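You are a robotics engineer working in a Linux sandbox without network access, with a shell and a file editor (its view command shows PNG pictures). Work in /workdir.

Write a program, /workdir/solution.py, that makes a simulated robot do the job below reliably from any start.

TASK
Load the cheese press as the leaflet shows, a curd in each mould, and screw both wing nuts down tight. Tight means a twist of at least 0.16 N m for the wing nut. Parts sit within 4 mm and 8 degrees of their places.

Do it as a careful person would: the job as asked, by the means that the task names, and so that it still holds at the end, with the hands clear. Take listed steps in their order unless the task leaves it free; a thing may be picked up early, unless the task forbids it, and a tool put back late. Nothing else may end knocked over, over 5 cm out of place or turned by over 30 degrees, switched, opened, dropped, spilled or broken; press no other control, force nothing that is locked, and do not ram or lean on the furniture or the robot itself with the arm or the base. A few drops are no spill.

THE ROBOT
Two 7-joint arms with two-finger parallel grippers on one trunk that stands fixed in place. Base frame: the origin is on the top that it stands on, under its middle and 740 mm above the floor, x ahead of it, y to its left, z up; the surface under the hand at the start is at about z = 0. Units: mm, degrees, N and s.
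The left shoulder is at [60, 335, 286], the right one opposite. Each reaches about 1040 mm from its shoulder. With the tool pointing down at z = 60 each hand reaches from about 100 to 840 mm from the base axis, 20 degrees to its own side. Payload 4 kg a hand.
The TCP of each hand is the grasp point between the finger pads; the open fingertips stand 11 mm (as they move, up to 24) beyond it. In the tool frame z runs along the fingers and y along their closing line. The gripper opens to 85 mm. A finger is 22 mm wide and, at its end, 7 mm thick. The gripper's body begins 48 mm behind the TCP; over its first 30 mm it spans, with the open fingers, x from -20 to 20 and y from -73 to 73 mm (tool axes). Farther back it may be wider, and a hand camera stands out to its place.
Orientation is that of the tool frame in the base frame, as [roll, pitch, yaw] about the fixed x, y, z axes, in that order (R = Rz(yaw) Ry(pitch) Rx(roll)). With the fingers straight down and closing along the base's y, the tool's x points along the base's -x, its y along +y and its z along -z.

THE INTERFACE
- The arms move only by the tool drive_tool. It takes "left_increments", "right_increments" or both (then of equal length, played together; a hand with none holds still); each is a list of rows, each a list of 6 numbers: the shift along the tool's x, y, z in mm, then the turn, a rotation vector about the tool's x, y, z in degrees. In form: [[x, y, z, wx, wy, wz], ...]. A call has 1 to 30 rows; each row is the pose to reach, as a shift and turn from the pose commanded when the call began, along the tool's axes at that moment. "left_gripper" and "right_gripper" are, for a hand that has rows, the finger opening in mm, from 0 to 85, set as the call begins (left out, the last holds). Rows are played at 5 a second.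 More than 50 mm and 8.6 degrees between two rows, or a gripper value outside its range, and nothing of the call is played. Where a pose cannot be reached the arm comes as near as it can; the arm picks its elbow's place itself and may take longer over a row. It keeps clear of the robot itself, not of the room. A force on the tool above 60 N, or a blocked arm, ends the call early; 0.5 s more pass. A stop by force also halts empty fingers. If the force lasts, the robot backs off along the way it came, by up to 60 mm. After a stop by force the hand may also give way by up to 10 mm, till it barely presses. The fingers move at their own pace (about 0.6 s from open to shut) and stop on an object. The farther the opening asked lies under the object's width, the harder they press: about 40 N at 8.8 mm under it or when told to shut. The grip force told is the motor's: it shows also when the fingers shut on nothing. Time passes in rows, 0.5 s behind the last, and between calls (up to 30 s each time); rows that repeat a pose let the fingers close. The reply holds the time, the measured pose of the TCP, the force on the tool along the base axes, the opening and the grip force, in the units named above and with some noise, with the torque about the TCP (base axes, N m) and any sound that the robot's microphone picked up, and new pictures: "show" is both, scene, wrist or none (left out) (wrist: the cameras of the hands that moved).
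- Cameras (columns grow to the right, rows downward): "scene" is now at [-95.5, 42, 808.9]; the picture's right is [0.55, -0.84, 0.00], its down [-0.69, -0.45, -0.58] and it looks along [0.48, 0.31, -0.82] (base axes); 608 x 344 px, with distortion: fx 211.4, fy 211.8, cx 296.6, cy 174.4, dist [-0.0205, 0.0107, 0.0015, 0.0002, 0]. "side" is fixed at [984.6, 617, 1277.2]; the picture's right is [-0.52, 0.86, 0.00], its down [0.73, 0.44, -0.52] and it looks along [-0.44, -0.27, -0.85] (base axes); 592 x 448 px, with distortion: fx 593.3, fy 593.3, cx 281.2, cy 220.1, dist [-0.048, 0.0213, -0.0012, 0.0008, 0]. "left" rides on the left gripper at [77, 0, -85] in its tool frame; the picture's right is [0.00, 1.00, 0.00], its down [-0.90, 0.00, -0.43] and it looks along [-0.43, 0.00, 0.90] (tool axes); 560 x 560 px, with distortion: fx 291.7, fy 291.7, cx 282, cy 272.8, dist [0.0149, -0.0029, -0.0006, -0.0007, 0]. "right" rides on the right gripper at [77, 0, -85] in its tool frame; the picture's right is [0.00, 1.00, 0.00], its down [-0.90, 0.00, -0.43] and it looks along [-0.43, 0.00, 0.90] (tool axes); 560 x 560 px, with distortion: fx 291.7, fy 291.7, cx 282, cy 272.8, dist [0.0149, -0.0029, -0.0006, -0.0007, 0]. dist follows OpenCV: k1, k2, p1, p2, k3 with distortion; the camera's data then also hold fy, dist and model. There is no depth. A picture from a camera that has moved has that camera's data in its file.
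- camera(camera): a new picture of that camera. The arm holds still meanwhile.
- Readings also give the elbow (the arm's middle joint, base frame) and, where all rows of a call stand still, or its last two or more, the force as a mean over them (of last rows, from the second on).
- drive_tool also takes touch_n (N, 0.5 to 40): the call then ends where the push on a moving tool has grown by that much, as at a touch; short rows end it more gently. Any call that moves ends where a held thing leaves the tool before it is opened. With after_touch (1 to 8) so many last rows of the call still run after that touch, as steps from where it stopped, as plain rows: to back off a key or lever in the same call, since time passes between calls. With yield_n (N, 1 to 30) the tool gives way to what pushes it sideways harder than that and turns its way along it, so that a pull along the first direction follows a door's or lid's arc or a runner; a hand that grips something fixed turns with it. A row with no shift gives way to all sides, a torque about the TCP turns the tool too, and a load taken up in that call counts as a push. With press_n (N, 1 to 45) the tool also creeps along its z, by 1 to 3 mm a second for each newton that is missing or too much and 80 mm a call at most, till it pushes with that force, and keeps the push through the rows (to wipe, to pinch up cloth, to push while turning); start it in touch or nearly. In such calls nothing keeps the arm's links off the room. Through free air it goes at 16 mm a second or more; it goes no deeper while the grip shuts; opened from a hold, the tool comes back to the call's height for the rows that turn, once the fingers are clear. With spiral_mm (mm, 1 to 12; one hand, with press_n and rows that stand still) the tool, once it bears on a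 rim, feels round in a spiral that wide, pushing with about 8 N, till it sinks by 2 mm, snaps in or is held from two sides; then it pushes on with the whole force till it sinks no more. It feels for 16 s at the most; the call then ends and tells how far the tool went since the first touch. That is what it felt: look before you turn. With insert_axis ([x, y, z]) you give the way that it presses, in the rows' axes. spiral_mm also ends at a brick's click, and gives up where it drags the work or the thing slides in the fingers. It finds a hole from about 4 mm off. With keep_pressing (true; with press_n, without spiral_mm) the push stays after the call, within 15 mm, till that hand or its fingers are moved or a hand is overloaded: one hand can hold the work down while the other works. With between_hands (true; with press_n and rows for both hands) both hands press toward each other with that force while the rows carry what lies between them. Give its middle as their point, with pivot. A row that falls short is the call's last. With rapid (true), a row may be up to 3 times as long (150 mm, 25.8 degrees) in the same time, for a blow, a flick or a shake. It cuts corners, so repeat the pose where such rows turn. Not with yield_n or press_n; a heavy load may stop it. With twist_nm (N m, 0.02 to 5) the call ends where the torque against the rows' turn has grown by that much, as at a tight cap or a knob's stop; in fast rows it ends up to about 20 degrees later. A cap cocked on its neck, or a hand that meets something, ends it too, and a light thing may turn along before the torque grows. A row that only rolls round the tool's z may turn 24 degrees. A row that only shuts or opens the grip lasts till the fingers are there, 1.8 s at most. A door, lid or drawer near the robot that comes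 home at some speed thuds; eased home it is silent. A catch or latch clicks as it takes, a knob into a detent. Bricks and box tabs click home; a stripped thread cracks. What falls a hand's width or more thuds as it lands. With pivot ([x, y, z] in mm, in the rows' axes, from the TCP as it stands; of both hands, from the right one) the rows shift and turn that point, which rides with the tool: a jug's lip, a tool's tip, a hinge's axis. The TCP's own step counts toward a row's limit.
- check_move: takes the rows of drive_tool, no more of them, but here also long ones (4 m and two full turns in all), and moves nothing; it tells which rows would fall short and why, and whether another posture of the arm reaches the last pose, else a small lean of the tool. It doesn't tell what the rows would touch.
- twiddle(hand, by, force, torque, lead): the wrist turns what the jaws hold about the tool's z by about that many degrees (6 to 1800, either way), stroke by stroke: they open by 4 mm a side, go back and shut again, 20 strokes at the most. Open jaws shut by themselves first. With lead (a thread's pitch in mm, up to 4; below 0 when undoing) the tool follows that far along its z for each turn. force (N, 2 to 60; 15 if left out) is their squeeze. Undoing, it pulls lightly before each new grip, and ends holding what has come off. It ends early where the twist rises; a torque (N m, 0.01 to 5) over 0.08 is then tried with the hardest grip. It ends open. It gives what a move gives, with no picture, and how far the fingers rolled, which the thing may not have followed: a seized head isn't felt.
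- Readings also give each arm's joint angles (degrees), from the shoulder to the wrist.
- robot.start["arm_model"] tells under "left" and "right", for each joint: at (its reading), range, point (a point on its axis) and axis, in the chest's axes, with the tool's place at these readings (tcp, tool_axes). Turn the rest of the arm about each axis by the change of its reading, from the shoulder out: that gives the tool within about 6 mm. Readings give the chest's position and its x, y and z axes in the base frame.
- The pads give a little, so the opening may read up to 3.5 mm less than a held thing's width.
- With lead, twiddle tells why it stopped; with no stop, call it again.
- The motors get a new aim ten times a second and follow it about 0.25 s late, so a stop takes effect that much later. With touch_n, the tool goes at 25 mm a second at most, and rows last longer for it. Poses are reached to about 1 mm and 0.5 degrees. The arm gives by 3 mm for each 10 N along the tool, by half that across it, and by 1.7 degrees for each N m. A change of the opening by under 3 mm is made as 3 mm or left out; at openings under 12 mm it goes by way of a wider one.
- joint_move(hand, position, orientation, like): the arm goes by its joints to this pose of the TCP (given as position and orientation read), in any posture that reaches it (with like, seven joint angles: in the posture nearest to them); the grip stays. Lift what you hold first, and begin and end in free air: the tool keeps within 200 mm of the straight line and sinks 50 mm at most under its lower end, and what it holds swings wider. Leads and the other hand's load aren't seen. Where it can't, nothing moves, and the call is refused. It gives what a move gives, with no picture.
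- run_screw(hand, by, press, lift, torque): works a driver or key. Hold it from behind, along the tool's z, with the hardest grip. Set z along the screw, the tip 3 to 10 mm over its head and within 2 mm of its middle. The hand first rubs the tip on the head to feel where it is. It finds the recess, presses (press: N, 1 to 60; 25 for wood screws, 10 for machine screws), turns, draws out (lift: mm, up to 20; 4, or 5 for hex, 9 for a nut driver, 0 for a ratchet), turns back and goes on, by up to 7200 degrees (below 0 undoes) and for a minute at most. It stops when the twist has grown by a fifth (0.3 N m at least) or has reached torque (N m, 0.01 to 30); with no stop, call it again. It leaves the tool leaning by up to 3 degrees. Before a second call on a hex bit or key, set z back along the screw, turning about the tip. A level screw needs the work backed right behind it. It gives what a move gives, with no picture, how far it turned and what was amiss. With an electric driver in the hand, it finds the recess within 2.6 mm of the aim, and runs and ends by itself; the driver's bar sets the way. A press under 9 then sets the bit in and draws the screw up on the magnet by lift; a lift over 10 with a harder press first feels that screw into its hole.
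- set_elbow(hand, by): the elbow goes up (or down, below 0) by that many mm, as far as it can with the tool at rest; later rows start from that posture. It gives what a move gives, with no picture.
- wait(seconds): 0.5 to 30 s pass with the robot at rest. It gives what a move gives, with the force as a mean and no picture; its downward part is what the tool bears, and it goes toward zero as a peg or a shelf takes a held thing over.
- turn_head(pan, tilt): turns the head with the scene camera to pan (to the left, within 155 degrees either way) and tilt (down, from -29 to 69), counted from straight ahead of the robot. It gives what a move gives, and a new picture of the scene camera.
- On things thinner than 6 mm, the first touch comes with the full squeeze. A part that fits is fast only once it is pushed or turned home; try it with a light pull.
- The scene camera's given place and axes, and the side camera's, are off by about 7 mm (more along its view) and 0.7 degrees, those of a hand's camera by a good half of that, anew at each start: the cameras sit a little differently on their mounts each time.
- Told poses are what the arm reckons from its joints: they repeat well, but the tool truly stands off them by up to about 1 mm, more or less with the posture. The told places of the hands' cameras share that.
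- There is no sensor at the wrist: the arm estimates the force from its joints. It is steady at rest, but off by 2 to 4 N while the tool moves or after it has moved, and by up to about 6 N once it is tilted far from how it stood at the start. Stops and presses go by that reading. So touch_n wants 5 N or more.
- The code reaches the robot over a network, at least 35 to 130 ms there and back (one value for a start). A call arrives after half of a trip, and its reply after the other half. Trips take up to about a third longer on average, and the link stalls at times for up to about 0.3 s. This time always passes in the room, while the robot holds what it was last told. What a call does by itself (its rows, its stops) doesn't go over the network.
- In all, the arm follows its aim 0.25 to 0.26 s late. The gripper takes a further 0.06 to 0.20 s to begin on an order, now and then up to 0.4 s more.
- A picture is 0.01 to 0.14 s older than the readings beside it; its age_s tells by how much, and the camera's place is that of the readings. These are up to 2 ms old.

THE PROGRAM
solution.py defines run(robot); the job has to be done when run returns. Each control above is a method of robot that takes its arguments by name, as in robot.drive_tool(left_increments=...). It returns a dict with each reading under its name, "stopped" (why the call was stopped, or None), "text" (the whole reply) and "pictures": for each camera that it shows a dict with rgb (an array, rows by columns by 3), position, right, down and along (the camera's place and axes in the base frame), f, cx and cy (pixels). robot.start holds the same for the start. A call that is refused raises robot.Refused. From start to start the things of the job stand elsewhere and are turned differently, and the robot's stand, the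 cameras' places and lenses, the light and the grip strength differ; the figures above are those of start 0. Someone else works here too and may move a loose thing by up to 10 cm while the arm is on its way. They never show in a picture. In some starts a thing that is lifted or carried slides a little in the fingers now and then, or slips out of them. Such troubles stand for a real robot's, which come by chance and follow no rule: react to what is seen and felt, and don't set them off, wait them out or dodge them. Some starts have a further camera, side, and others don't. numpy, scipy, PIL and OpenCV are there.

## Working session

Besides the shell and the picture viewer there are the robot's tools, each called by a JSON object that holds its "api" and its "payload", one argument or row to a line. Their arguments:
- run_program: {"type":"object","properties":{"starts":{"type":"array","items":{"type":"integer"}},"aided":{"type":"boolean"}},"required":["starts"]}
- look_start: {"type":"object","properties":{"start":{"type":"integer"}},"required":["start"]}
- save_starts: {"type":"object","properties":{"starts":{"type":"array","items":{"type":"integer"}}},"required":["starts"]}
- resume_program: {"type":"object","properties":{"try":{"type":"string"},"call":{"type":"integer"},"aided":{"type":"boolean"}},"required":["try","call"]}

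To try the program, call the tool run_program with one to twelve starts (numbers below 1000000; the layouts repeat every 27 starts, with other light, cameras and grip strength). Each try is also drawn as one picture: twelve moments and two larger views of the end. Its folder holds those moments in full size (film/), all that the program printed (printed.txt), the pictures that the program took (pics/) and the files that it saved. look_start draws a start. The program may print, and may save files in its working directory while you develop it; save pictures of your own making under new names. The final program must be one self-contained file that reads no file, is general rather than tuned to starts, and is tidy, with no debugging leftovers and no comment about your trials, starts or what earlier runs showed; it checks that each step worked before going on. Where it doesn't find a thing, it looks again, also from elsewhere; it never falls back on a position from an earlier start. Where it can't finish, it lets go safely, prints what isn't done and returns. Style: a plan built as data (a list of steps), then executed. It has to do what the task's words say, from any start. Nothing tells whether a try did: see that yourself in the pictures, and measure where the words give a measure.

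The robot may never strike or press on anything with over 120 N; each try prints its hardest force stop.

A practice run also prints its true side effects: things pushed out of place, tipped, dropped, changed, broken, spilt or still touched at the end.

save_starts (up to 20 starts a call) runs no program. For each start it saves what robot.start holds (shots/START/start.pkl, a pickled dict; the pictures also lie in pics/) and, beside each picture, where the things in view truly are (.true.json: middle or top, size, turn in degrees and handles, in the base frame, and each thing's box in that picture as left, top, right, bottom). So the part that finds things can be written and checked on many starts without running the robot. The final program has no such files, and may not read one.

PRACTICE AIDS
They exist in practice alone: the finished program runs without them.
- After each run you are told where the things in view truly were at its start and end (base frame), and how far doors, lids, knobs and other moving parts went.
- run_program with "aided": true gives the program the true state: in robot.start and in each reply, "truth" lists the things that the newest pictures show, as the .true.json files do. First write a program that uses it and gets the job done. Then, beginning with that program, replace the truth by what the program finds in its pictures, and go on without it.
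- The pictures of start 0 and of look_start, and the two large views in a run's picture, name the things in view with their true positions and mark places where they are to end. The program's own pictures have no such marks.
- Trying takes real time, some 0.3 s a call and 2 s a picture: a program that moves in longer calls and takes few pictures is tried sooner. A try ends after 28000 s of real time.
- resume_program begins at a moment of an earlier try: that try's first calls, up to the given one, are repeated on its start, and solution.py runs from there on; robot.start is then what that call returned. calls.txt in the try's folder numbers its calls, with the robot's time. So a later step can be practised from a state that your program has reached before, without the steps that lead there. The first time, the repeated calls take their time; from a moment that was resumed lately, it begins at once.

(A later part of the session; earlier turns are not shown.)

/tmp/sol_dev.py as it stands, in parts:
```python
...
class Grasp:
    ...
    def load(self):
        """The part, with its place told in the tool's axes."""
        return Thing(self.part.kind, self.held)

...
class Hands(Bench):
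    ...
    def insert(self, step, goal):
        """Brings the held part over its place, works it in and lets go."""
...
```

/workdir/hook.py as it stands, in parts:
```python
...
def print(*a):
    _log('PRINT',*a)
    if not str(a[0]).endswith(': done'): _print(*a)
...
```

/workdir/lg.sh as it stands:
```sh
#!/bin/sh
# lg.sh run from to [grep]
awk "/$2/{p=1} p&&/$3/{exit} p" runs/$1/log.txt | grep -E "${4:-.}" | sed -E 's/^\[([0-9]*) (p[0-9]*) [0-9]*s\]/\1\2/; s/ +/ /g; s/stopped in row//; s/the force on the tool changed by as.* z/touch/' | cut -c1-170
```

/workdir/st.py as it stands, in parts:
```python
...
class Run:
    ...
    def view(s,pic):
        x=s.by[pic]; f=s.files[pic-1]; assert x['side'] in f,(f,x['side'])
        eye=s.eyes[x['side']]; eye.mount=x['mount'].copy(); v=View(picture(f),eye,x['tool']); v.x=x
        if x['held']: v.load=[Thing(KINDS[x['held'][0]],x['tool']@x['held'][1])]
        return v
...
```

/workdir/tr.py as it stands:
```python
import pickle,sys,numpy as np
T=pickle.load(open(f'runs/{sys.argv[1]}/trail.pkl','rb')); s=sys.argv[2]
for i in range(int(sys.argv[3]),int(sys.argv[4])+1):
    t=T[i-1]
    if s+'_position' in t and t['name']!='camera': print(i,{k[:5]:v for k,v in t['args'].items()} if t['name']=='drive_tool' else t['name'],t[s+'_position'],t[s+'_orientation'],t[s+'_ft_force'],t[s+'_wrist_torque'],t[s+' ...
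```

```bash
cd /workdir; ./lg.sh 037_start1000 "fit the first curd" "fit the first foll" | head -40; for r in runs/037*; do ./lg.sh $(basename $r) "fit the first curd" "fit the first foll" "picked|left the" | cut -c1-60 | tr '\n' ';'; echo; done
```

```text
149p36 ===== fit the first curd
149p36 plan left [531.5 -90. 27. ] tilt 0 hl [-36.4 0. ] final hl [-55.6 0. ] 0.34
152p37 refine curd 0.82 [-0.1 0.1 -0. ] tilt 0.00 err [ 0.4 -0.9 0. ] ttilt 0
154p38 refine curd 0.83 [ 0. -0.2 -0. ] tilt 0.00 err [ 0.4 -1. -0. ] ttilt 0
162p38 PRINT fit the first curd: the fingers did not get hold of it
177p41 search curd 3 160 (array([596.1, -78.2, 27.4]), 0, np.float64(0.91), np.float64(0.84), 'err [ 0.1 -0.2 0.4] ttilt 0')
177p41 ===== fit the first curd
177p41 plan right [596.1 -78.2 27.4] tilt 0 hl [36.1 0. ] final hl [52.5 0. ] 0.42
184p42 refine curd 0.79 [ 0. -0.6 -0.4] tilt 0.00 err [ 0.1 -0.7 0. ] ttilt 0
186p43 refine curd 0.77 [ 0.3 -0. -0. ] tilt 0.00 err [ 0.2 -0.6 0. ] ttilt 0
194p43 picked w 42.40 F 3.40 strain 11.70
201p44 hold 0.18 0.37 0.38 0.00 d [-0. 0.2 2.5] rot [ 0. -0. 0.] err [ 0.3 -0.4 -1.6] ttilt 0
201p44 press True 0.92/3.26 0.91/3.25 0.65/0.65 mould d [ 0.5 -0.1] err [ 0.4 -0.8 -0. ] ttilt 0
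204p45 hold 0.38 0.37 0.20 0.00 d [-0.1 0.1 -0. ] rot [-0. 0. -0.] err [ 0.4 -0.7 -1.9] ttilt 0
204p45 press True 0.92/3.26 0.92/3.26 0.67/0.67 mould d [-0.2 -0.1] err [ 0.2 -0.9 -0. ] ttilt 0
209p45 lower {'slowly': 10} 0.00 F [0.3, -0.2, 0.9]
212p46 press True 0.92/3.43 0.92/3.42 press base d [-0. 0.4] err [ 1. -0.7 0. ] ttilt 0 dyaw 0.6
212p46 seated 1 0.69 [-0.8 1.1 -0. ] err [ 0.2 -0.4 -0. ] ttilt 0
212p46 ===== fit the second curd
212p46 plan right [413.4 176.1 27. ] tilt 0 hl [-66.9 -0. ] final hl [-73.5 -0. ] 0.36
216p47 refine curd 0.77 [-0.5 0.2 0. ] tilt 0.00 err [-0.1 -0.7 0. ] ttilt 0
218p48 refine curd 0.70 [-0.2 -0.4 0. ] tilt 0.00 err [-0.2 -1. 0. ] ttilt 0
229p48 picked w 42.40 F 3.50 strain 3.60
239p49 hold 0.33 0.30 0.20 0.00 d [ 0.2 -0. 0. ] rot [-0. -0. -0.] err [-0.4 -0.9 0.5] ttilt 0
239p49 press True 0.89/3.97 0.88/3.97 0.64/0.64 mould d [-0.6 -0. ] err [-0.9 -0.1 -0. ] ttilt 0
244p49 lower {'slowly': 10} 0.00 F [0.1, -2.0, 0.5]
247p50 press True 0.91/4.08 0.90/4.08 press base d [ 0.2 -0.1] err [ 0.5 -0.6 0. ] ttilt 0 dyaw 0.5
247p50 seated 1 0.67 [-0.5 -0.5 -0. ] err [-0.3 -0.6 -0. ] ttilt 0
194p43 picked w 42.40 F 3.40 strain 11.70;229p48 picked w 42.40 F 3.50 strain 3.60;
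158p32 stop  5 (right hand): the held thing left the tool; t;163p32 picked w 41.40 F 3.10 strain 3.50;191p37 stop  5 (right hand): the held thing left the tool; t;198p37 picked w 41.40 F 2.50 strain 7.73;
143p28 picked w 43.30 F 2.70 strain 25.60;176p32 picked w 42.90 F 2.70 strain 1.70;
177p40 picked w 42.50 F 3.40 strain 25.60;212p45 picked w 42.50 F 3.60 strain 18.40;
151p35 picked w 42.90 F 3.60 strain 12.50;186p39 picked w 42.90 F 3.10 strain 0.66;
179p36 picked w 42.80 F 2.80 strain 5.80;211p40 picked w 42.80 F 3.20 strain 15.02;
159p37 picked w 42.80 F 3.20 strain 16.20;189p41 picked w 42.40 F 3.70 strain 6.10;
159p31 picked w 42.90 F 3.00 strain 14.21;190p35 picked w 42.90 F 2.90 strain 18.70;
```

{"api": "run_program", "payload": {
  "starts": [93,94,98,99,101,102,105,107,112,114],
  "aided": true
}}

```text
start 93: the program ran to its end; ended at 1169 s after 672 calls; force stops 0; side effects: none; picture: runs/038_start93/film.png
truly, at the start (base frame, mm): cheese press base middle [309.0, 162.0, 109.0], turned -107.0 degrees; whey tray middle [282.0, 474.0, 10.0], turned 2.0 degrees; pressing bar middle [77.0, -137.0, 10.0], turned 81.0 degrees; cheese mould middle [485.0, 599.0, 35.0], turned 174.0 degrees; fresh curd middle [592.0, 549.0, 27.0], turned 59.0 degrees; cheese follower middle [493.0, 212.0, 22.0], turned -156.0 degrees; coil spring middle [479.0, 119.0, 20.0], turned -138.0 degrees; thick washer middle [131.0, 121.0, 4.0], turned -173.0 degrees; cheese mould middle [363.0, 639.0, 35.0], turned -131.0 degrees; fresh curd middle [630.0, 333.0, 27.0], turned -84.0 degrees; cheese follower middle [592.0, 240.0, 22.0], turned -4.0 degrees; coil spring middle [169.0, -92.0, 28.0], turned 147.0 degrees; thick washer middle [308.0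, -223.0, 4.0], turned 28.0 degrees; wing nut middle [404.0, -15.0, 10.0], turned 72.0 degrees; wing nut middle [341.0, -151.0, 10.0], turned 86.0 degrees; slate board middle [518.0, 420.0, 4.0], turned -103.0 degrees
truly, at the end (base frame, mm): cheese press base middle [309.0, 162.0, 109.0], turned -107.0 degrees; whey tray middle [308.0, 163.0, 45.0], turned -107.0 degrees; pressing bar middle [309.0, 163.0, 151.0], turned 73.0 degrees; cheese mould middle [320.0, 201.0, 74.0], turned 114.0 degrees; fresh curd middle [295.0, 123.0, 70.0], turned -10.0 degrees; cheese follower middle [320.0, 201.0, 119.0], turned -166.0 degrees; coil spring middle [275.0, 55.0, 181.0], turned -153.0 degrees; thick washer middle [276.0, 56.0, 205.0], turned 169.0 degrees; cheese mould middle [295.0, 124.0, 74.0], turned 144.0 degrees; fresh curd middle [320.0, 202.0, 70.0], turned -112.0 degrees; cheese follower middle [295.0, 124.0, 119.0], turned -33.0 degrees; coil spring middle [341.0, 269.0, 181.0], turned -140.0 degrees; thick washer middle [342.0, 270.0, 205.0], turned 85.0 degrees; wing nut middle [341.0, 269.0, 221.0], turned -124.0 degrees; wing nut middle [276.0, 55.0, 221.0], turned 136.0 degrees; slate board middle [518.0, 420.0, 4.0], turned -103.0 degrees
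The press is loaded and both wing nuts are tight.

start 94: the program ran to its end; ended at 1133 s after 667 calls; force stops 0; side effects: none; picture: runs/038_start94/film.png
truly, at the start (base frame, mm): cheese press base middle [317.0, 182.0, 109.0], turned -87.0 degrees; whey tray middle [145.0, 515.0, 10.0], turned 164.0 degrees; pressing bar middle [273.0, -132.0, 10.0], turned -88.0 degrees; cheese mould middle [360.0, 522.0, 35.0], turned -93.0 degrees; fresh curd middle [471.0, 214.0, 27.0], turned -26.0 degrees; cheese follower middle [213.0, 394.0, 22.0], turned -131.0 degrees; coil spring middle [452.0, 125.0, 20.0], turned -38.0 degrees; thick washer middle [469.0, -195.0, 4.0], turned 97.0 degrees; cheese mould middle [508.0, 331.0, 35.0], turned -136.0 degrees; fresh curd middle [359.0, 403.0, 27.0], turned 48.0 degrees; cheese follower middle [156.0, 99.0, 22.0], turned -72.0 degrees; coil spring middle [455.0, 69.0, 20.0], turned -66.0 degrees; thick washer middle [192.0, -124.0, 4.0], turned 27.0 degrees; wing nut middle [84.0, -10.0, 10.0], turned 95.0 degrees; wing nut middle [422.0, -144.0, 10.0], turned -5.0 degrees; peg board middle [341.0, -131.0, 12.0], turned -88.0 degrees
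truly, at the end (base frame, mm): cheese press base middle [317.0, 182.0, 109.0], turned -87.0 degrees; whey tray middle [316.0, 183.0, 45.0], turned 93.0 degrees; pressing bar middle [317.0, 182.0, 151.0], turned -87.0 degrees; cheese mould middle [314.0, 222.0, 74.0], turned -158.0 degrees; fresh curd middle [318.0, 142.0, 70.0], turned -47.0 degrees; cheese follower middle [314.0, 222.0, 119.0], turned -146.0 degrees; coil spring middle [310.0, 294.0, 181.0], turned -18.0 degrees; thick washer middle [312.0, 294.0, 205.0], turned 142.0 degrees; cheese mould middle [319.0, 143.0, 74.0], turned -170.0 degrees; fresh curd middle [313.0, 222.0, 70.0], turned 10.0 degrees; cheese follower middle [319.0, 143.0, 119.0], turned -104.0 degrees; coil spring middle [322.0, 70.0, 181.0], turned -50.0 degrees; thick washer middle [322.0, 70.0, 205.0], turned 63.0 degrees; wing nut middle [311.0, 294.0, 221.0], turned -123.0 degrees; wing nut middle [323.0, 70.0, 221.0], turned 136.0 degrees; slate board middle [464.0, 478.0, 4.0], turned -88.0 degrees
The press is loaded and both wing nuts are tight.

start 98: the program ran to its end; ended at 624 s after 372 calls; force stops 0; side effects: cheese curd broken; picture: runs/038_start98/film.png
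truly, at the start (base frame, mm): cheese press base middle [367.0, -173.0, 109.0], turned -79.0 degrees; whey tray middle [184.0, 127.0, 10.0], turned -130.0 degrees; pressing bar middle [324.0, -533.0, 10.0], turned -82.0 degrees; cheese mould middle [426.0, 290.0, 35.0], turned -143.0 degrees; fresh curd middle [399.0, 87.0, 27.0], turned 26.0 degrees; cheese follower middle [201.0, -69.0, 22.0], turned -71.0 degrees; coil spring middle [228.0, -332.0, 20.0], turned 136.0 degrees; thick washer middle [545.0, -153.0, 4.0], turned 160.0 degrees; cheese mould middle [461.0, 183.0, 35.0], turned -166.0 degrees; fresh curd middle [628.0, 103.0, 27.0], turned -66.0 degrees; cheese follower middle [571.0, -227.0, 22.0], turned -171.0 degrees; coil spring middle [203.0, -175.0, 20.0], turned -40.0 degrees; thick washer middle [459.0, -468.0, 4.0], turned 134.0 degrees; wing nut middle [468.0, -642.0, 10.0], turned 70.0 degrees; wing nut middle [153.0, -305.0, 10.0], turned -66.0 degrees; peg board middle [392.0, -474.0, 12.0], turned -86.0 degrees
truly, at the end (base frame, mm): cheese press base middle [367.0, -173.0, 109.0], turned -79.0 degrees; whey tray middle [367.0, -172.0, 45.0], turned -78.0 degrees; pressing bar middle [324.0, -533.0, 10.0], turned -82.0 degrees; cheese mould middle [358.0, -133.0, 74.0], turned 175.0 degrees; fresh curd middle [376.0, -212.0, 70.0], turned -7.0 degrees; cheese follower middle [201.0, -69.0, 22.0], turned -71.0 degrees; coil spring middle [228.0, -332.0, 20.0], turned 136.0 degrees; thick washer middle [545.0, -153.0, 4.0], turned 160.0 degrees; cheese mould middle [375.0, -212.0, 74.0], turned 154.0 degrees; fresh curd middle [358.0, -133.0, 70.0], turned -102.0 degrees; cheese follower middle [571.0, -227.0, 22.0], turned -171.0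 degrees; coil spring middle [203.0, -175.0, 20.0], turned -40.0 degrees; thick washer middle [459.0, -468.0, 4.0], turned 134.0 degrees; wing nut middle [468.0, -642.0, 10.0], turned 70.0 degrees; wing nut middle [153.0, -305.0, 10.0], turned -66.0 degrees; peg board middle [392.0, -474.0, 12.0], turned -86.0 degrees
fit the second mould: stopped in row 4 (left hand): the held thing left the tool; the commanded pose is now the measured one
fit the second curd: it does not sit at its place
Stopped: the curd was not found. Not done: fit the second curd, fit the first follower, fit the second follower, fit the bar, fit the first spring, fit the second spring, fit the first washer, fit the second washer, fit the first wing nut, tighten the first wing nut, fit the second wing nut, tighten the second wing nut.

start 99: the program ran to its end; ended at 1366 s after 797 calls; force stops 0; side effects: none; picture: runs/038_start99/film.png
truly, at the start (base frame, mm): cheese press base middle [267.0, 216.0, 109.0], turned 104.0 degrees; whey tray middle [203.0, 460.0, 10.0], turned 179.0 degrees; pressing bar middle [240.0, -152.0, 10.0], turned -93.0 degrees; cheese mould middle [404.0, 523.0, 35.0], turned 169.0 degrees; fresh curd middle [644.0, 504.0, 31.0], turned -170.0 degrees; cheese follower middle [451.0, 277.0, 22.0], turned -97.0 degrees; coil spring middle [363.0, 23.0, 20.0], turned -11.0 degrees; thick washer middle [433.0, 156.0, 4.0], turned 171.0 degrees; cheese mould middle [275.0, 619.0, 35.0], turned -154.0 degrees; fresh curd middle [552.0, 385.0, 33.0], turned 135.0 degrees; cheese follower middle [528.0, 129.0, 22.0], turned 57.0 degrees; coil spring middle [171.0, 7.0, 20.0], turned -149.0 degrees; thick washer middle [396.0, -294.0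, 4.0], turned 172.0 degrees; wing nut middle [406.0, -38.0, 10.0], turned 87.0 degrees; wing nut middle [422.0, 100.0, 10.0], turned -104.0 degrees; slate board middle [591.0, 455.0, 4.0], turned -81.0 degrees
truly, at the end (base frame, mm): cheese press base middle [266.0, 216.0, 109.0], turned 104.0 degrees; whey tray middle [267.0, 215.0, 45.0], turned 104.0 degrees; pressing bar middle [266.0, 215.0, 151.0], turned -76.0 degrees; cheese mould middle [276.0, 177.0, 74.0], turned 105.0 degrees; fresh curd middle [277.0, 177.0, 70.0], turned 149.0 degrees; cheese follower middle [276.0, 177.0, 119.0], turned -130.0 degrees; coil spring middle [293.0, 107.0, 181.0], turned -8.0 degrees; thick washer middle [293.0, 108.0, 205.0], turned -175.0 degrees; cheese mould middle [256.0, 254.0, 74.0], turned 127.0 degrees; fresh curd middle [256.0, 255.0, 70.0], turned 117.0 degrees; cheese follower middle [256.0, 254.0, 119.0], turned 83.0 degrees; coil spring middle [239.0, 325.0, 181.0], turned -75.0 degrees; thick washer middle [239.0, 325.0, 205.0], turned -90.0 degrees; wing nut middle [239.0, 324.0, 221.0], turned 68.0 degrees; wing nut middle [293.0, 107.0, 221.0], turned 27.0 degrees
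fit the first curd: the fingers did not get hold of it
fit the second curd: it slipped out of the fingers
The press is loaded and both wing nuts are tight.

start 101: the program ran to its end; ended at 966 s after 524 calls; force stops 0; side effects: none; picture: runs/038_start101/film.png
truly, at the start (base frame, mm): cheese press base middle [315.0, 147.0, 109.0], turned -110.0 degrees; whey tray middle [258.0, 483.0, 10.0], turned 151.0 degrees; pressing bar middle [179.0, -142.0, 10.0], turned -101.0 degrees; cheese mould middle [431.0, 531.0, 35.0], turned -150.0 degrees; fresh curd middle [666.0, 161.0, 27.0], turned 90.0 degrees; cheese follower middle [490.0, 222.0, 22.0], turned -74.0 degrees; coil spring middle [273.0, -323.0, 20.0], turned 87.0 degrees; thick washer middle [275.0, -234.0, 12.0], turned 12.0 degrees; cheese mould middle [428.0, 429.0, 35.0], turned 105.0 degrees; fresh curd middle [350.0, 625.0, 27.0], turned 51.0 degrees; cheese follower middle [509.0, 36.0, 22.0], turned 68.0 degrees; coil spring middle [159.0, 65.0, 20.0], turned 135.0 degrees; thick washer middle [324.0, -270.0, 4.0], turned -111.0 degrees; wing nut middle [92.0, 126.0, 10.0], turned -2.0 degrees; wing nut middle [417.0, 11.0, 10.0], turned 154.0 degrees; slate board middle [538.0, 401.0, 4.0], turned -104.0 degrees
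truly, at the end (base frame, mm): cheese press base middle [315.0, 147.0, 109.0], turned -110.0 degrees; whey tray middle [315.0, 146.0, 45.0], turned 70.0 degrees; pressing bar middle [315.0, 145.0, 171.0], turned -110.0 degrees; cheese mould middle [328.0, 182.0, 74.0], turned 152.0 degrees; fresh curd middle [301.0, 107.0, 70.0], turned 59.0 degrees; cheese follower middle [301.0, 107.0, 119.0], turned -102.0 degrees; coil spring middle [273.0, -323.0, 20.0], turned 87.0 degrees; thick washer middle [275.0, -234.0, 12.0], turned 12.0 degrees; cheese mould middle [301.0, 108.0, 74.0], turned 48.0 degrees; fresh curd middle [328.0, 181.0, 70.0], turned -22.0 degrees; cheese follower middle [328.0, 182.0, 119.0], turned 72.0 degrees; coil spring middle [159.0, 65.0, 20.0], turned 135.0 degrees; thick washer middle [324.0, -270.0, 4.0], turned -111.0 degrees; wing nut middle [92.0, 126.0, 10.0], turned -2.0 degrees; wing nut middle [417.0, 11.0, 10.0], turned 154.0 degrees; leaflet middle [493.0, -269.0, 133.0], turned -106.0 degrees
fit the bar: it does not sit at its place
Stopped: the pressing bar was not found. Not done: fit the bar, fit the first spring, fit the second spring, fit the first washer, fit the second washer, fit the first wing nut, tighten the first wing nut, fit the second wing nut, tighten the second wing nut.

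start 102: the program ran to its end; ended at 1125 s after 697 calls; force stops 0; side effects: none; picture: runs/038_start102/film.png
truly, at the start (base frame, mm): cheese press base middle [493.0, 189.0, 109.0], turned 7.0 degrees; whey tray middle [245.0, 504.0, 10.0], turned -177.0 degrees; pressing bar middle [145.0, -127.0, 10.0], turned -64.0 degrees; cheese mould middle [361.0, 713.0, 35.0], turned -21.0 degrees; fresh curd middle [254.0, 646.0, 27.0], turned -173.0 degrees; cheese follower middle [174.0, 148.0, 22.0], turned 101.0 degrees; coil spring middle [398.0, -317.0, 20.0], turned 159.0 degrees; thick washer middle [430.0, -54.0, 4.0], turned -95.0 degrees; cheese mould middle [602.0, 476.0, 35.0], turned -176.0 degrees; fresh curd middle [394.0, 367.0, 27.0], turned 117.0 degrees; cheese follower middle [294.0, 303.0, 22.0], turned 76.0 degrees; coil spring middle [452.0, 23.0, 20.0], turned 96.0 degrees; thick washer middle [422.0, -191.0, 4.0], turned -151.0 degrees; wing nut middle [257.0, 87.0, 10.0], turned 102.0 degrees; wing nut middle [494.0, -158.0, 10.0], turned 57.0 degrees; peg board middle [353.0, -132.0, 12.0], turned -90.0 degrees
truly, at the end (base frame, mm): cheese press base middle [492.0, 189.0, 109.0], turned 7.0 degrees; whey tray middle [493.0, 189.0, 45.0], turned -173.0 degrees; pressing bar middle [491.0, 190.0, 151.0], turned 6.0 degrees; cheese mould middle [533.0, 192.0, 74.0], turned -90.0 degrees; fresh curd middle [533.0, 191.0, 70.0], turned 110.0 degrees; cheese follower middle [533.0, 192.0, 119.0], turned 36.0 degrees; coil spring middle [603.0, 201.0, 181.0], turned -152.0 degrees; thick washer middle [381.0, 177.0, 205.0], turned -77.0 degrees; cheese mould middle [453.0, 183.0, 74.0], turned 149.0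 degrees; fresh curd middle [455.0, 182.0, 70.0], turned 92.0 degrees; cheese follower middle [453.0, 183.0, 119.0], turned 57.0 degrees; coil spring middle [381.0, 176.0, 181.0], turned 113.0 degrees; thick washer middle [603.0, 201.0, 205.0], turned -109.0 degrees; wing nut middle [381.0, 176.0, 221.0], turned -50.0 degrees; wing nut middle [604.0, 202.0, 221.0], turned 60.0 degrees; slate board middle [494.0, 473.0, 4.0], turned -90.0 degrees
The press is loaded and both wing nuts are tight.

start 105: the program ran to its end; ended at 1212 s after 735 calls; force stops 0; side effects: none; picture: runs/038_start105/film.png
truly, at the start (base frame, mm): cheese press base middle [276.0, -172.0, 109.0], turned -93.0 degrees; whey tray middle [126.0, 150.0, 10.0], turned -134.0 degrees; pressing bar middle [71.0, -440.0, 10.0], turned -15.0 degrees; cheese mould middle [438.0, 332.0, 35.0], turned -179.0 degrees; fresh curd middle [465.0, -21.0, 35.0], turned 133.0 degrees; cheese follower middle [28.0, -126.0, 22.0], turned 51.0 degrees; coil spring middle [323.0, -511.0, 28.0], turned -34.0 degrees; thick washer middle [413.0, -490.0, 4.0], turned 96.0 degrees; cheese mould middle [301.0, 42.0, 35.0], turned 124.0 degrees; fresh curd middle [407.0, -122.0, 27.0], turned 8.0 degrees; cheese follower middle [544.0, -134.0, 22.0], turned -117.0 degrees; coil spring middle [387.0, -353.0, 20.0], turned -85.0 degrees; thick washer middle [392.0, -584.0, 4.0], turned 66.0 degrees; wing nut middle [102.0, -195.0, 10.0], turned -53.0 degrees; wing nut middle [389.0, -251.0, 10.0], turned -70.0 degrees; slate board middle [489.0, 59.0, 4.0], turned -79.0 degrees
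truly, at the end (base frame, mm): cheese press base middle [276.0, -172.0, 109.0], turned -93.0 degrees; whey tray middle [277.0, -172.0, 45.0], turned -93.0 degrees; pressing bar middle [276.0, -172.0, 151.0], turned 86.0 degrees; cheese mould middle [280.0, -133.0, 74.0], turned 117.0 degrees; fresh curd middle [280.0, -132.0, 70.0], turned 135.0 degrees; cheese follower middle [280.0, -133.0, 119.0], turned 98.0 degrees; coil spring middle [283.0, -60.0, 181.0], turned 48.0 degrees; thick washer middle [282.0, -60.0, 205.0], turned 169.0 degrees; cheese mould middle [275.0, -212.0, 74.0], turned 106.0 degrees; fresh curd middle [274.0, -212.0, 70.0], turned -7.0 degrees; cheese follower middle [275.0, -212.0, 119.0], turned -140.0 degrees; coil spring middle [270.0, -283.0, 181.0], turned -59.0 degrees; thick washer middle [269.0, -283.0, 205.0], turned 114.0 degrees; wing nut middle [282.0, -60.0, 221.0], turned -60.0 degrees; wing nut middle [269.0, -284.0, 221.0], turned -90.0 degrees; peg board middle [299.0, -454.0, 12.0], turned -88.0 degrees
The press is loaded and both wing nuts are tight.

start 107: the program ran to its end; ended at 1112 s after 659 calls; force stops 0; side effects: none; picture: runs/038_start107/film.png
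truly, at the start (base frame, mm): cheese press base middle [349.0, -248.0, 109.0], turned 166.0 degrees; whey tray middle [125.0, -188.0, 10.0], turned -124.0 degrees; pressing bar middle [655.0, -411.0, 10.0], turned -35.0 degrees; cheese mould middle [107.0, 83.0, 35.0], turned 39.0 degrees; fresh curd middle [74.0, 204.0, 27.0], turned 42.0 degrees; cheese follower middle [361.0, 216.0, 22.0], turned -63.0 degrees; coil spring middle [586.0, -156.0, 20.0], turned -42.0 degrees; thick washer middle [828.0, -341.0, 4.0], turned -164.0 degrees; cheese mould middle [531.0, 39.0, 35.0], turned 98.0 degrees; fresh curd middle [18.0, -113.0, 27.0], turned 41.0 degrees; cheese follower middle [430.0, -8.0, 22.0], turned 126.0 degrees; coil spring middle [638.0, -153.0, 20.0], turned 132.0 degrees; thick washer middle [686.0, -179.0, 4.0], turned 124.0 degrees; wing nut middle [380.0, -70.0, 10.0], turned 144.0 degrees; wing nut middle [571.0, -429.0, 10.0], turned -118.0 degrees; slate board middle [250.0, 140.0, 4.0], turned -35.0 degrees
truly, at the end (base frame, mm): cheese press base middle [348.0, -248.0, 109.0], turned 166.0 degrees; whey tray middle [348.0, -248.0, 45.0], turned -14.0 degrees; pressing bar middle [349.0, -249.0, 151.0], turned -14.0 degrees; cheese mould middle [310.0, -239.0, 74.0], turned -7.0 degrees; fresh curd middle [389.0, -257.0, 70.0], turned -47.0 degrees; cheese follower middle [310.0, -239.0, 119.0], turned -105.0 degrees; coil spring middle [456.0, -277.0, 181.0], turned -47.0 degrees; thick washer middle [240.0, -220.0, 205.0], turned -102.0 degrees; cheese mould middle [387.0, -258.0, 74.0], turned 71.0 degrees; fresh curd middle [310.0, -238.0, 70.0], turned 85.0 degrees; cheese follower middle [387.0, -258.0, 119.0], turned 96.0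 degrees; coil spring middle [240.0, -221.0, 181.0], turned 146.0 degrees; thick washer middle [457.0, -277.0, 205.0], turned 137.0 degrees; wing nut middle [457.0, -276.0, 221.0], turned 79.0 degrees; wing nut middle [240.0, -220.0, 221.0], turned -1.0 degrees
The press is loaded and both wing nuts are tight.

start 112: the program ran to its end; ended at 1425 s after 818 calls; force stops 0; side effects: none; picture: runs/038_start112/film.png
truly, at the start (base frame, mm): cheese press base middle [285.0, 55.0, 109.0], turned -101.0 degrees; whey tray middle [283.0, 457.0, 10.0], turned 81.0 degrees; pressing bar middle [31.0, -127.0, 10.0], turned 178.0 degrees; cheese mould middle [429.0, 431.0, 35.0], turned 39.0 degrees; fresh curd middle [466.0, 105.0, 27.0], turned -57.0 degrees; cheese follower middle [572.0, 59.0, 22.0], turned 172.0 degrees; coil spring middle [167.0, 58.0, 20.0], turned -8.0 degrees; thick washer middle [289.0, -423.0, 4.0], turned 92.0 degrees; cheese mould middle [370.0, 272.0, 35.0], turned -105.0 degrees; fresh curd middle [281.0, 308.0, 27.0], turned 42.0 degrees; cheese follower middle [432.0, -8.0, 22.0], turned 139.0 degrees; coil spring middle [292.0, -274.0, 20.0], turned 33.0 degrees; thick washer middle [250.0, -210.0, 8.0], turned -119.0 degrees; wing nut middle [367.0, -95.0, 10.0], turned -111.0 degrees; wing nut middle [329.0, -160.0, 10.0], turned 39.0 degrees; slate board middle [506.0, 308.0, 4.0], turned -103.0 degrees
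truly, at the end (base frame, mm): cheese press base middle [284.0, 54.0, 109.0], turned -102.0 degrees; whey tray middle [283.0, 55.0, 45.0], turned 79.0 degrees; pressing bar middle [284.0, 55.0, 151.0], turned -102.0 degrees; cheese mould middle [291.0, 95.0, 74.0], turned -24.0 degrees; fresh curd middle [275.0, 17.0, 70.0], turned -46.0 degrees; cheese follower middle [291.0, 95.0, 119.0], turned -163.0 degrees; coil spring middle [307.0, 165.0, 181.0], turned -22.0 degrees; thick washer middle [306.0, 164.0, 205.0], turned 115.0 degrees; cheese mould middle [275.0, 16.0, 74.0], turned -167.0 degrees; fresh curd middle [292.0, 95.0, 70.0], turned 27.0 degrees; cheese follower middle [275.0, 16.0, 119.0], turned 126.0 degrees; coil spring middle [262.0, -55.0, 181.0], turned 44.0 degrees; thick washer middle [261.0, -55.0, 205.0], turned -125.0 degrees; wing nut middle [306.0, 164.0, 221.0], turned -48.0 degrees; wing nut middle [261.0, -55.0, 221.0], turned -58.0 degrees; leaflet middle [479.0, -314.0, 133.0], turned -99.0 degrees
fit the first mould: the mould is not where it was
The press is loaded and both wing nuts are tight.

start 114: the program ran to its end; ended at 1456 s after 854 calls; force stops 0; side effects: none; picture: runs/038_start114/film.png
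truly, at the start (base frame, mm): cheese press base middle [318.0, -13.0, 109.0], turned -91.0 degrees; whey tray middle [282.0, 394.0, 10.0], turned -95.0 degrees; pressing bar middle [150.0, -352.0, 10.0], turned 89.0 degrees; cheese mould middle [584.0, 213.0, 35.0], turned 169.0 degrees; fresh curd middle [540.0, 79.0, 27.0], turned -25.0 degrees; cheese follower middle [406.0, 303.0, 22.0], turned -34.0 degrees; coil spring middle [218.0, -467.0, 20.0], turned 77.0 degrees; thick washer middle [340.0, -311.0, 12.0], turned 174.0 degrees; cheese mould middle [200.0, 188.0, 35.0], turned 10.0 degrees; fresh curd middle [446.0, 448.0, 27.0], turned 3.0 degrees; cheese follower middle [457.0, -11.0, 22.0], turned 33.0 degrees; coil spring middle [156.0, -169.0, 20.0], turned 113.0 degrees; thick washer middle [224.0, -184.0, 4.0], turned 159.0 degrees; wing nut middle [507.0, -81.0, 10.0], turned -177.0 degrees; wing nut middle [479.0, -158.0, 10.0], turned 145.0 degrees; leaflet middle [546.0, -445.0, 133.0], turned -95.0 degrees
truly, at the end (base frame, mm): cheese press base middle [318.0, -16.0, 109.0], turned -90.0 degrees; whey tray middle [319.0, -16.0, 45.0], turned -90.0 degrees; pressing bar middle [318.0, -15.0, 151.0], turned 90.0 degrees; cheese mould middle [320.0, -57.0, 74.0], turned 128.0 degrees; fresh curd middle [319.0, -58.0, 70.0], turned -50.0 degrees; cheese follower middle [319.0, 23.0, 119.0], turned -39.0 degrees; coil spring middle [318.0, 97.0, 181.0], turned -137.0 degrees; thick washer middle [319.0, 96.0, 205.0], turned -143.0 degrees; cheese mould middle [320.0, 23.0, 74.0], turned -8.0 degrees; fresh curd middle [319.0, 23.0, 70.0], turned -66.0 degrees; cheese follower middle [320.0, -57.0, 119.0], turned 17.0 degrees; coil spring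 middle [318.0, -127.0, 181.0], turned 142.0 degrees; thick washer middle [318.0, -128.0, 205.0], turned 168.0 degrees; wing nut middle [318.0, -128.0, 221.0], turned 113.0 degrees; wing nut middle [319.0, 96.0, 221.0], turned 133.0 degrees; leaflet middle [546.0, -445.0, 133.0], turned -95.0 degrees
fit the second curd: stopped in row 14 (left hand): the held thing left the tool; the commanded pose is now the measured one
fit the bar: the fingers did not get hold of it
The press is loaded and both wing nuts are tight.
```

```bash
cd /workdir; ./lg.sh 038_start98 "fit the first curd" "ZZZ" | head -60
```

```text
175p41 ===== fit the first curd
175p41 plan right [399.7 87.2 27. ] tilt 0 hl [95.1 0. ] final hl [63.6 -0. ] 0.43
184p42 refine curd 0.78 [ 0.6 -0.1 -0. ] tilt 0.00 err [1.3 0.1 0. ] ttilt 0
186p43 refine curd 0.81 [-0.2 0.3 -0. ] tilt 0.00 err [0.9 0.4 0. ] ttilt 0
193p43 picked w 42.30 F 3.80 strain 21.50
200p44 hold 0.43 0.37 0.19 0.00 d [ 0.1 0. -0. ] rot [-0. 0. -0.] err [ 0.4 0.1 -0.9] ttilt 0
200p44 press True 0.91/3.18 0.91/3.19 0.64/0.64 mould d [0.3 0.2] err [-0. -0.2 -0. ] ttilt 0
205p44 lower {'slowly': 10} 0.00 F [-0.4, -0.2, 0.1]
208p45 press True 0.94/3.29 0.94/3.30 press base d [ 0.1 -0.2] err [0.7 0.1 0. ] ttilt 0 dyaw 0.8
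208p45 seated 1 0.69 [ 0.6 -0.5 -0. ] err [-0.2 -0.8 -0. ] ttilt 0
208p45 ===== fit the second curd
208p45 plan left [628.3 102.4 27. ] tilt 0 hl [-21.8 0. ] final hl [-57.3 0. ] 0.50
216p46 refine curd 0.81 [-0.4 0.1 -0. ] tilt 0.00 err [-0.1 -0.5 0. ] ttilt 0
218p47 refine curd 0.79 [ 0.1 -0.1 -0. ] tilt 0.00 err [ 0.1 -0.6 0. ] ttilt 0
224p47 stop  6 (left hand): the held thing left the tool; the comman z [69.1, 349.9]
228p47 stop  2 (left hand): the held thing left the tool; the comman z [66.7, 349.9]
234p47 picked w 39.10 F 1.60 strain 18.30
241p48 hold 0.13 0.28 0.16 0.00 d [-0. 0. 5.9] rot [0. 0. 0.] err [-0.3 1. -1. ] ttilt 0
241p48 press True 0.86/3.92 0.87/4.05 0.66/0.66 mould d [-0.6 0.3] err [-0.3 0.1 -0. ] ttilt 0
244p49 hold 0.32 0.24 0.25 0.00 d [ 0. -0.2 0. ] rot [0. 0. 0.] err [-0.1 1.1 -1.6] ttilt 0
244p49 press True 0.90/4.09 0.91/4.13 0.68/0.68 mould d [0.1 0.2] err [-0.1 0.3 -0. ] ttilt 0
249p49 lower {'slowly': 10} 0.00 F [-1.1, 0.0, 0.5]
252p50 press True 0.90/4.20 0.90/4.21 press base d [0.3 0. ] err [0.5 0.5 0. ] ttilt 0 dyaw 0.7
252p50 seated 1 0.36 [-1.3 -0.6 -0. ] err [-1.2 -0.3 -0. ] ttilt 0
263p52 press True 0.93/4.28 0.93/4.30 press base d [-0. -0.1] err [0.5 0.4 0. ] ttilt 0 dyaw 0.8
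263p52 seated 3 0.39 [-0.1 0.1 -0. ] err [ 0. 0.3 -0. ] ttilt 0
263p52 askew 0.58 [6.7 3.3 0.4] 17.04
263p52 PRINT fit the second curd: it does not sit at its place
263p52 ===== fit the second curd
275p55 search curd 3 160 None
297p60 search curd 8 330 None
348p82 search curd 30 900 None
371p91 search curd 39 900 None
371p91 PRINT Stopped: the curd was not found. Not done: fit the second curd, fit the first follower, fit the second follower, fit the bar, fit the first spring, fit the s
372p91 END cpu 67.20
```

```bash
cd /workdir && ./lg.sh 038_start101 "fit the bar" "ZZZ" | head -40
```

```text
243p44 ===== fit the bar
243p44 plan left [ 179.3 -142.4 10. ] tilt 0 hl [-100.9 -0. ] final hl [-109.3 0. ] 0.86
247p45 refine pressing bar 0.81 [-1.1 1. 0. ] tilt 0.00 err [-0.8 0.6 0. ] ttilt 0 dyaw 0.1
249p46 refine pressing bar 0.81 [-0.2 0.3 0. ] tilt 0.00 err [-1. 0.9 0. ] ttilt 0 dyaw 0.1
258p46 picked w 36.00 F 19.00 strain 13.20
263p47 hold 0.78 0.77 0.85 0.77 d [-0. 0.5 0. ] rot [0. 0.6 0. ] err [-1.5 0.2 1. ] ttilt 0 dyaw 0.3
263p47 press True 0.81/0.81 0.83/0.83 press base d [-0.6 0.3] err [-1.1 -1.3 0. ] ttilt 0 dyaw 0.5
268p47 stop  20 (left hand): touch [187.9, 350.4]
269p47 lower {'slowly': 10} 0.00 F [-0.9, 1.2, 5.8]
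273p48 press True 0.91/3.16 0.91/3.16 press base d [0.1 0.2] err [-1.1 -1.1 0. ] ttilt 0 dyaw 0.5
273p48 seated 1 0.35 [-0.9 0.7 -0. ] err [ -2. 1.5 -20. ] ttilt 0 dyaw 0.3
279p50 press True 0.93/3.84 0.93/3.84 press base d [ 0. -0.2] err [-1. -1.4 0. ] ttilt 0 dyaw 0.5
279p50 seated 3 0.13 [-0.2 0. -0. ] err [ -1.2 0.7 -20. ] ttilt 0 dyaw 0.1
279p50 askew 0.23 [ 1.7 -1.4 5.3] 15.23
289p53 search pressing bar 3 160 (array([313.4, 145.2, 165.6]), 3, np.float64(0.42), np.float64(0.63), 'err [-1.6 0.2 -5.4] ttilt 0 dyaw 0.9')
309p58 search pressing bar 8 330 (array([321.3, 143. , 163.7]), 87, np.float64(0.54), np.float64(0.46), 'err [ 6.3 -2. -7.3] ttilt 0 dyaw 0.4')
352p76 search pressing bar 26 900 (array([321.5, 142.7, 163.4]), 87, np.float64(0.51), np.float64(0.46), 'err [ 6.5 -2.3 -7.6] ttilt 0 dyaw 0.4')
400p98 search pressing bar 48 900 (array([321.5, 142.7, 163.3]), 87, np.float64(0.51), np.float64(0.47), 'err [ 6.5 -2.3 -7.7] ttilt 0 dyaw 0.5')
400p98 PRINT fit the bar: it does not sit at its place
400p98 ===== fit the bar
417p101 search pressing bar 3 160 (array([315.9, 143.3, 163.6]), 4, np.float64(0.44), np.float64(0.41), 'err [ 0.9 -1.7 -7.4] ttilt 0 dyaw 0.1')
432p106 search pressing bar 8 330 (array([307.7, 147.9, 163.7]), 91, np.float64(0.45), np.float64(0.45), 'err [-7.3 2.9 -7.3] ttilt 0 dyaw 0.4')
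475p124 search pressing bar 26 900 (array([321.5, 142.5, 163.6]), 87, np.float64(0.46), np.float64(0.27), 'err [ 6.5 -2.5 -7.4] ttilt 0 dyaw 0.5')
523p146 search pressing bar 48 900 (array([321.5, 142.6, 163.5]), 87, np.float64(0.49), np.float64(0.28), 'err [ 6.5 -2.4 -7.5] ttilt 0 dyaw 0.5')
523p146 PRINT Stopped: the pressing bar was not found. Not done: fit the bar, fit the first spring, fit the second spring, fit the first washer, fit the second washer, fi
524p146 END cpu 328.03
```

```bash
cd /workdir && python3 - <<'E'
import pickle
for run,s,a,b in (('038_start98','left',220,236),('037_start59','right',156,165),('037_start59','right',189,200)):
  T=pickle.load(open(f'runs/{run}/trail.pkl','rb'))
  for i in range(a,b):
    t=T[i-1]
    if s+'_position' in t: print(i,t['time'],t['name'][:4],t['args'].get(s+'_gripper',''),t[s+'_position'],t[s+'_gripper_width'],t[s+'_grasp_force'],(t['stopped'] or '')[:18])
  print()
E
python3 tr.py 038_start101 left 264 272
cat > /tmp/a.py <<'E'
import sys; sys.path.insert(0,'/workdir')
from st import *
ims=[]
R=Run('038_start98')
for p in (47,49,50,51): ims.append(cv2.resize(R.view(p).rgb[...,::-1],(380,380)))
R=Run('038_start101')
for p in (47,48,49,50): ims.append(cv2.resize(R.view(p).rgb[...,::-1],(380,380)))
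cv2.imwrite('/tmp/o.png',np.vstack([np.hstack(ims[:4]),np.hstack(ims[4:])]))
E
python3 /tmp/a.py
```

```text
220 366.7 driv  [627.7, 102.2, 81.7] 62.9 0.0 
221 367.5 driv  [628.4, 102.2, 82.1] 62.9 0.1 
222 368.2 driv  [628.4, 102.2, 82.2] 62.9 0.1 
223 370.2 driv  [627.8, 102.3, 59.8] 62.9 0.0 
224 371.9 driv 41.5 [628.4, 102.4, 69.1] 42.3 1.3 stopped in row 6 (
225 373.0 wait  [628.4, 102.4, 69.1] 42.3 1.2 
226 373.9 driv  [628.6, 102.3, 68.9] 42.3 1.0 
227 375.0 wait  [628.5, 102.3, 68.7] 42.3 1.4 
228 376.6 driv 38.5 [627.8, 102.3, 66.7] 39.1 0.7 stopped in row 2 (
229 377.7 wait  [627.9, 102.2, 66.6] 39.1 1.5 
230 378.8 wait  [627.9, 102.2, 66.6] 39.1 2.6 
231 379.8 wait  [627.9, 102.2, 66.6] 39.1 1.5 
232 380.9 wait  [627.9, 102.2, 66.6] 39.1 1.3 
233 381.8 driv  [628.0, 102.4, 67.7] 39.1 1.7 
234 382.9 wait  [627.9, 102.5, 67.5] 39.1 1.6 
235 384.3 driv  [627.6, 102.3, 93.1] 39.1 1.6 

156 284.3 driv  [253.7, 108.2, 67.6] 62.7 0.0 
157 285.1 driv  [252.5, 107.8, 68.3] 62.7 0.0 
158 286.9 driv 41.5 [252.7, 108.2, 76.4] 43.7 5.2 stopped in row 5 (
159 288.0 wait  [252.7, 108.3, 76.7] 41.4 3.0 
160 289.1 wait  [252.7, 108.3, 76.7] 41.4 3.1 
161 290.1 driv  [252.7, 108.3, 76.7] 41.4 2.9 
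162 291.2 wait  [252.7, 108.3, 76.7] 41.4 2.9 
163 292.3 wait  [252.7, 108.3, 76.7] 41.4 3.1 
164 293.6 driv  [253.2, 108.4, 101.1] 41.4 2.3 

189 328.4 driv  [435.0, 256.1, 61.0] 63.1 0.1 
190 329.2 driv  [435.4, 256.2, 62.8] 63.1 0.0 
191 331.1 driv 41.5 [435.7, 256.3, 71.4] 43.7 0.6 stopped in row 5 (
192 332.2 wait  [435.6, 256.3, 71.5] 41.4 3.0 
193 333.3 wait  [435.6, 256.3, 71.5] 41.4 2.3 
194 334.2 driv  [435.7, 256.4, 71.5] 41.4 3.0 
195 335.3 wait  [435.7, 256.4, 71.5] 41.4 2.0 
196 336.4 wait  [435.7, 256.4, 71.5] 41.4 3.0 
197 337.5 wait  [435.7, 256.4, 71.5] 41.4 2.7 
198 338.6 wait  [435.7, 256.4, 71.5] 41.4 2.5 
199 339.9 driv  [435.4, 255.8, 94.5] 41.4 2.0 

264 {'touch': 7.0} [313.2, 144.7, 249.1] [179.9, 0.5, -109.3] [-1.0, 0.7, 0.4] [-0.04, -0.27, 0.03] 36.0 
265 {} [313.9, 146.0, 247.8] [179.9, 0.5, -109.2] [1.4, 1.4, -1.0] [-0.11, 0.09, -0.05] 36.0 
266 {} [314.3, 145.0, 248.2] [179.8, 1.1, -109.8] [-0.2, 0.4, -0.9] [0.26, -0.11, -0.17] 36.0 
267 {} [314.2, 145.5, 247.5] [179.9, 0.5, -109.7] [0.7, -0.2, -1.0] [0.29, -0.03, -0.18] 36.0 
268 {'touch': 7.0} [314.7, 145.1, 187.9] [179.9, 0.4, -109.8] [-0.2, 0.8, 1.4] [0.08, -0.08, -0.03] 36.0 20 
269 {'touch': 7.0} [314.7, 145.1, 187.8] [179.9, 0.5, -109.8] [-0.9, 1.2, 5.8] [0.27, -0.11, 0.07] 36.0 
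270 {'left_': 45.0} [314.6, 145.1, 187.8] [179.9, 0.5, -109.8] [0.1, 0.3, 0.8] [0.17, -0.12, 0.01] 45.5 
271 {} [314.2, 145.1, 185.0] [179.9, 0.5, -109.8] [-0.7, -1.3, 0.0] [0.5, 0.0, -0.02] 45.5 
272 {} [313.5, 145.9, 282.7] [179.9, 0.5, -109.8] [-0.1, 1.7, -0.3] [0.06, -0.11, -0.21] 45.5 
```

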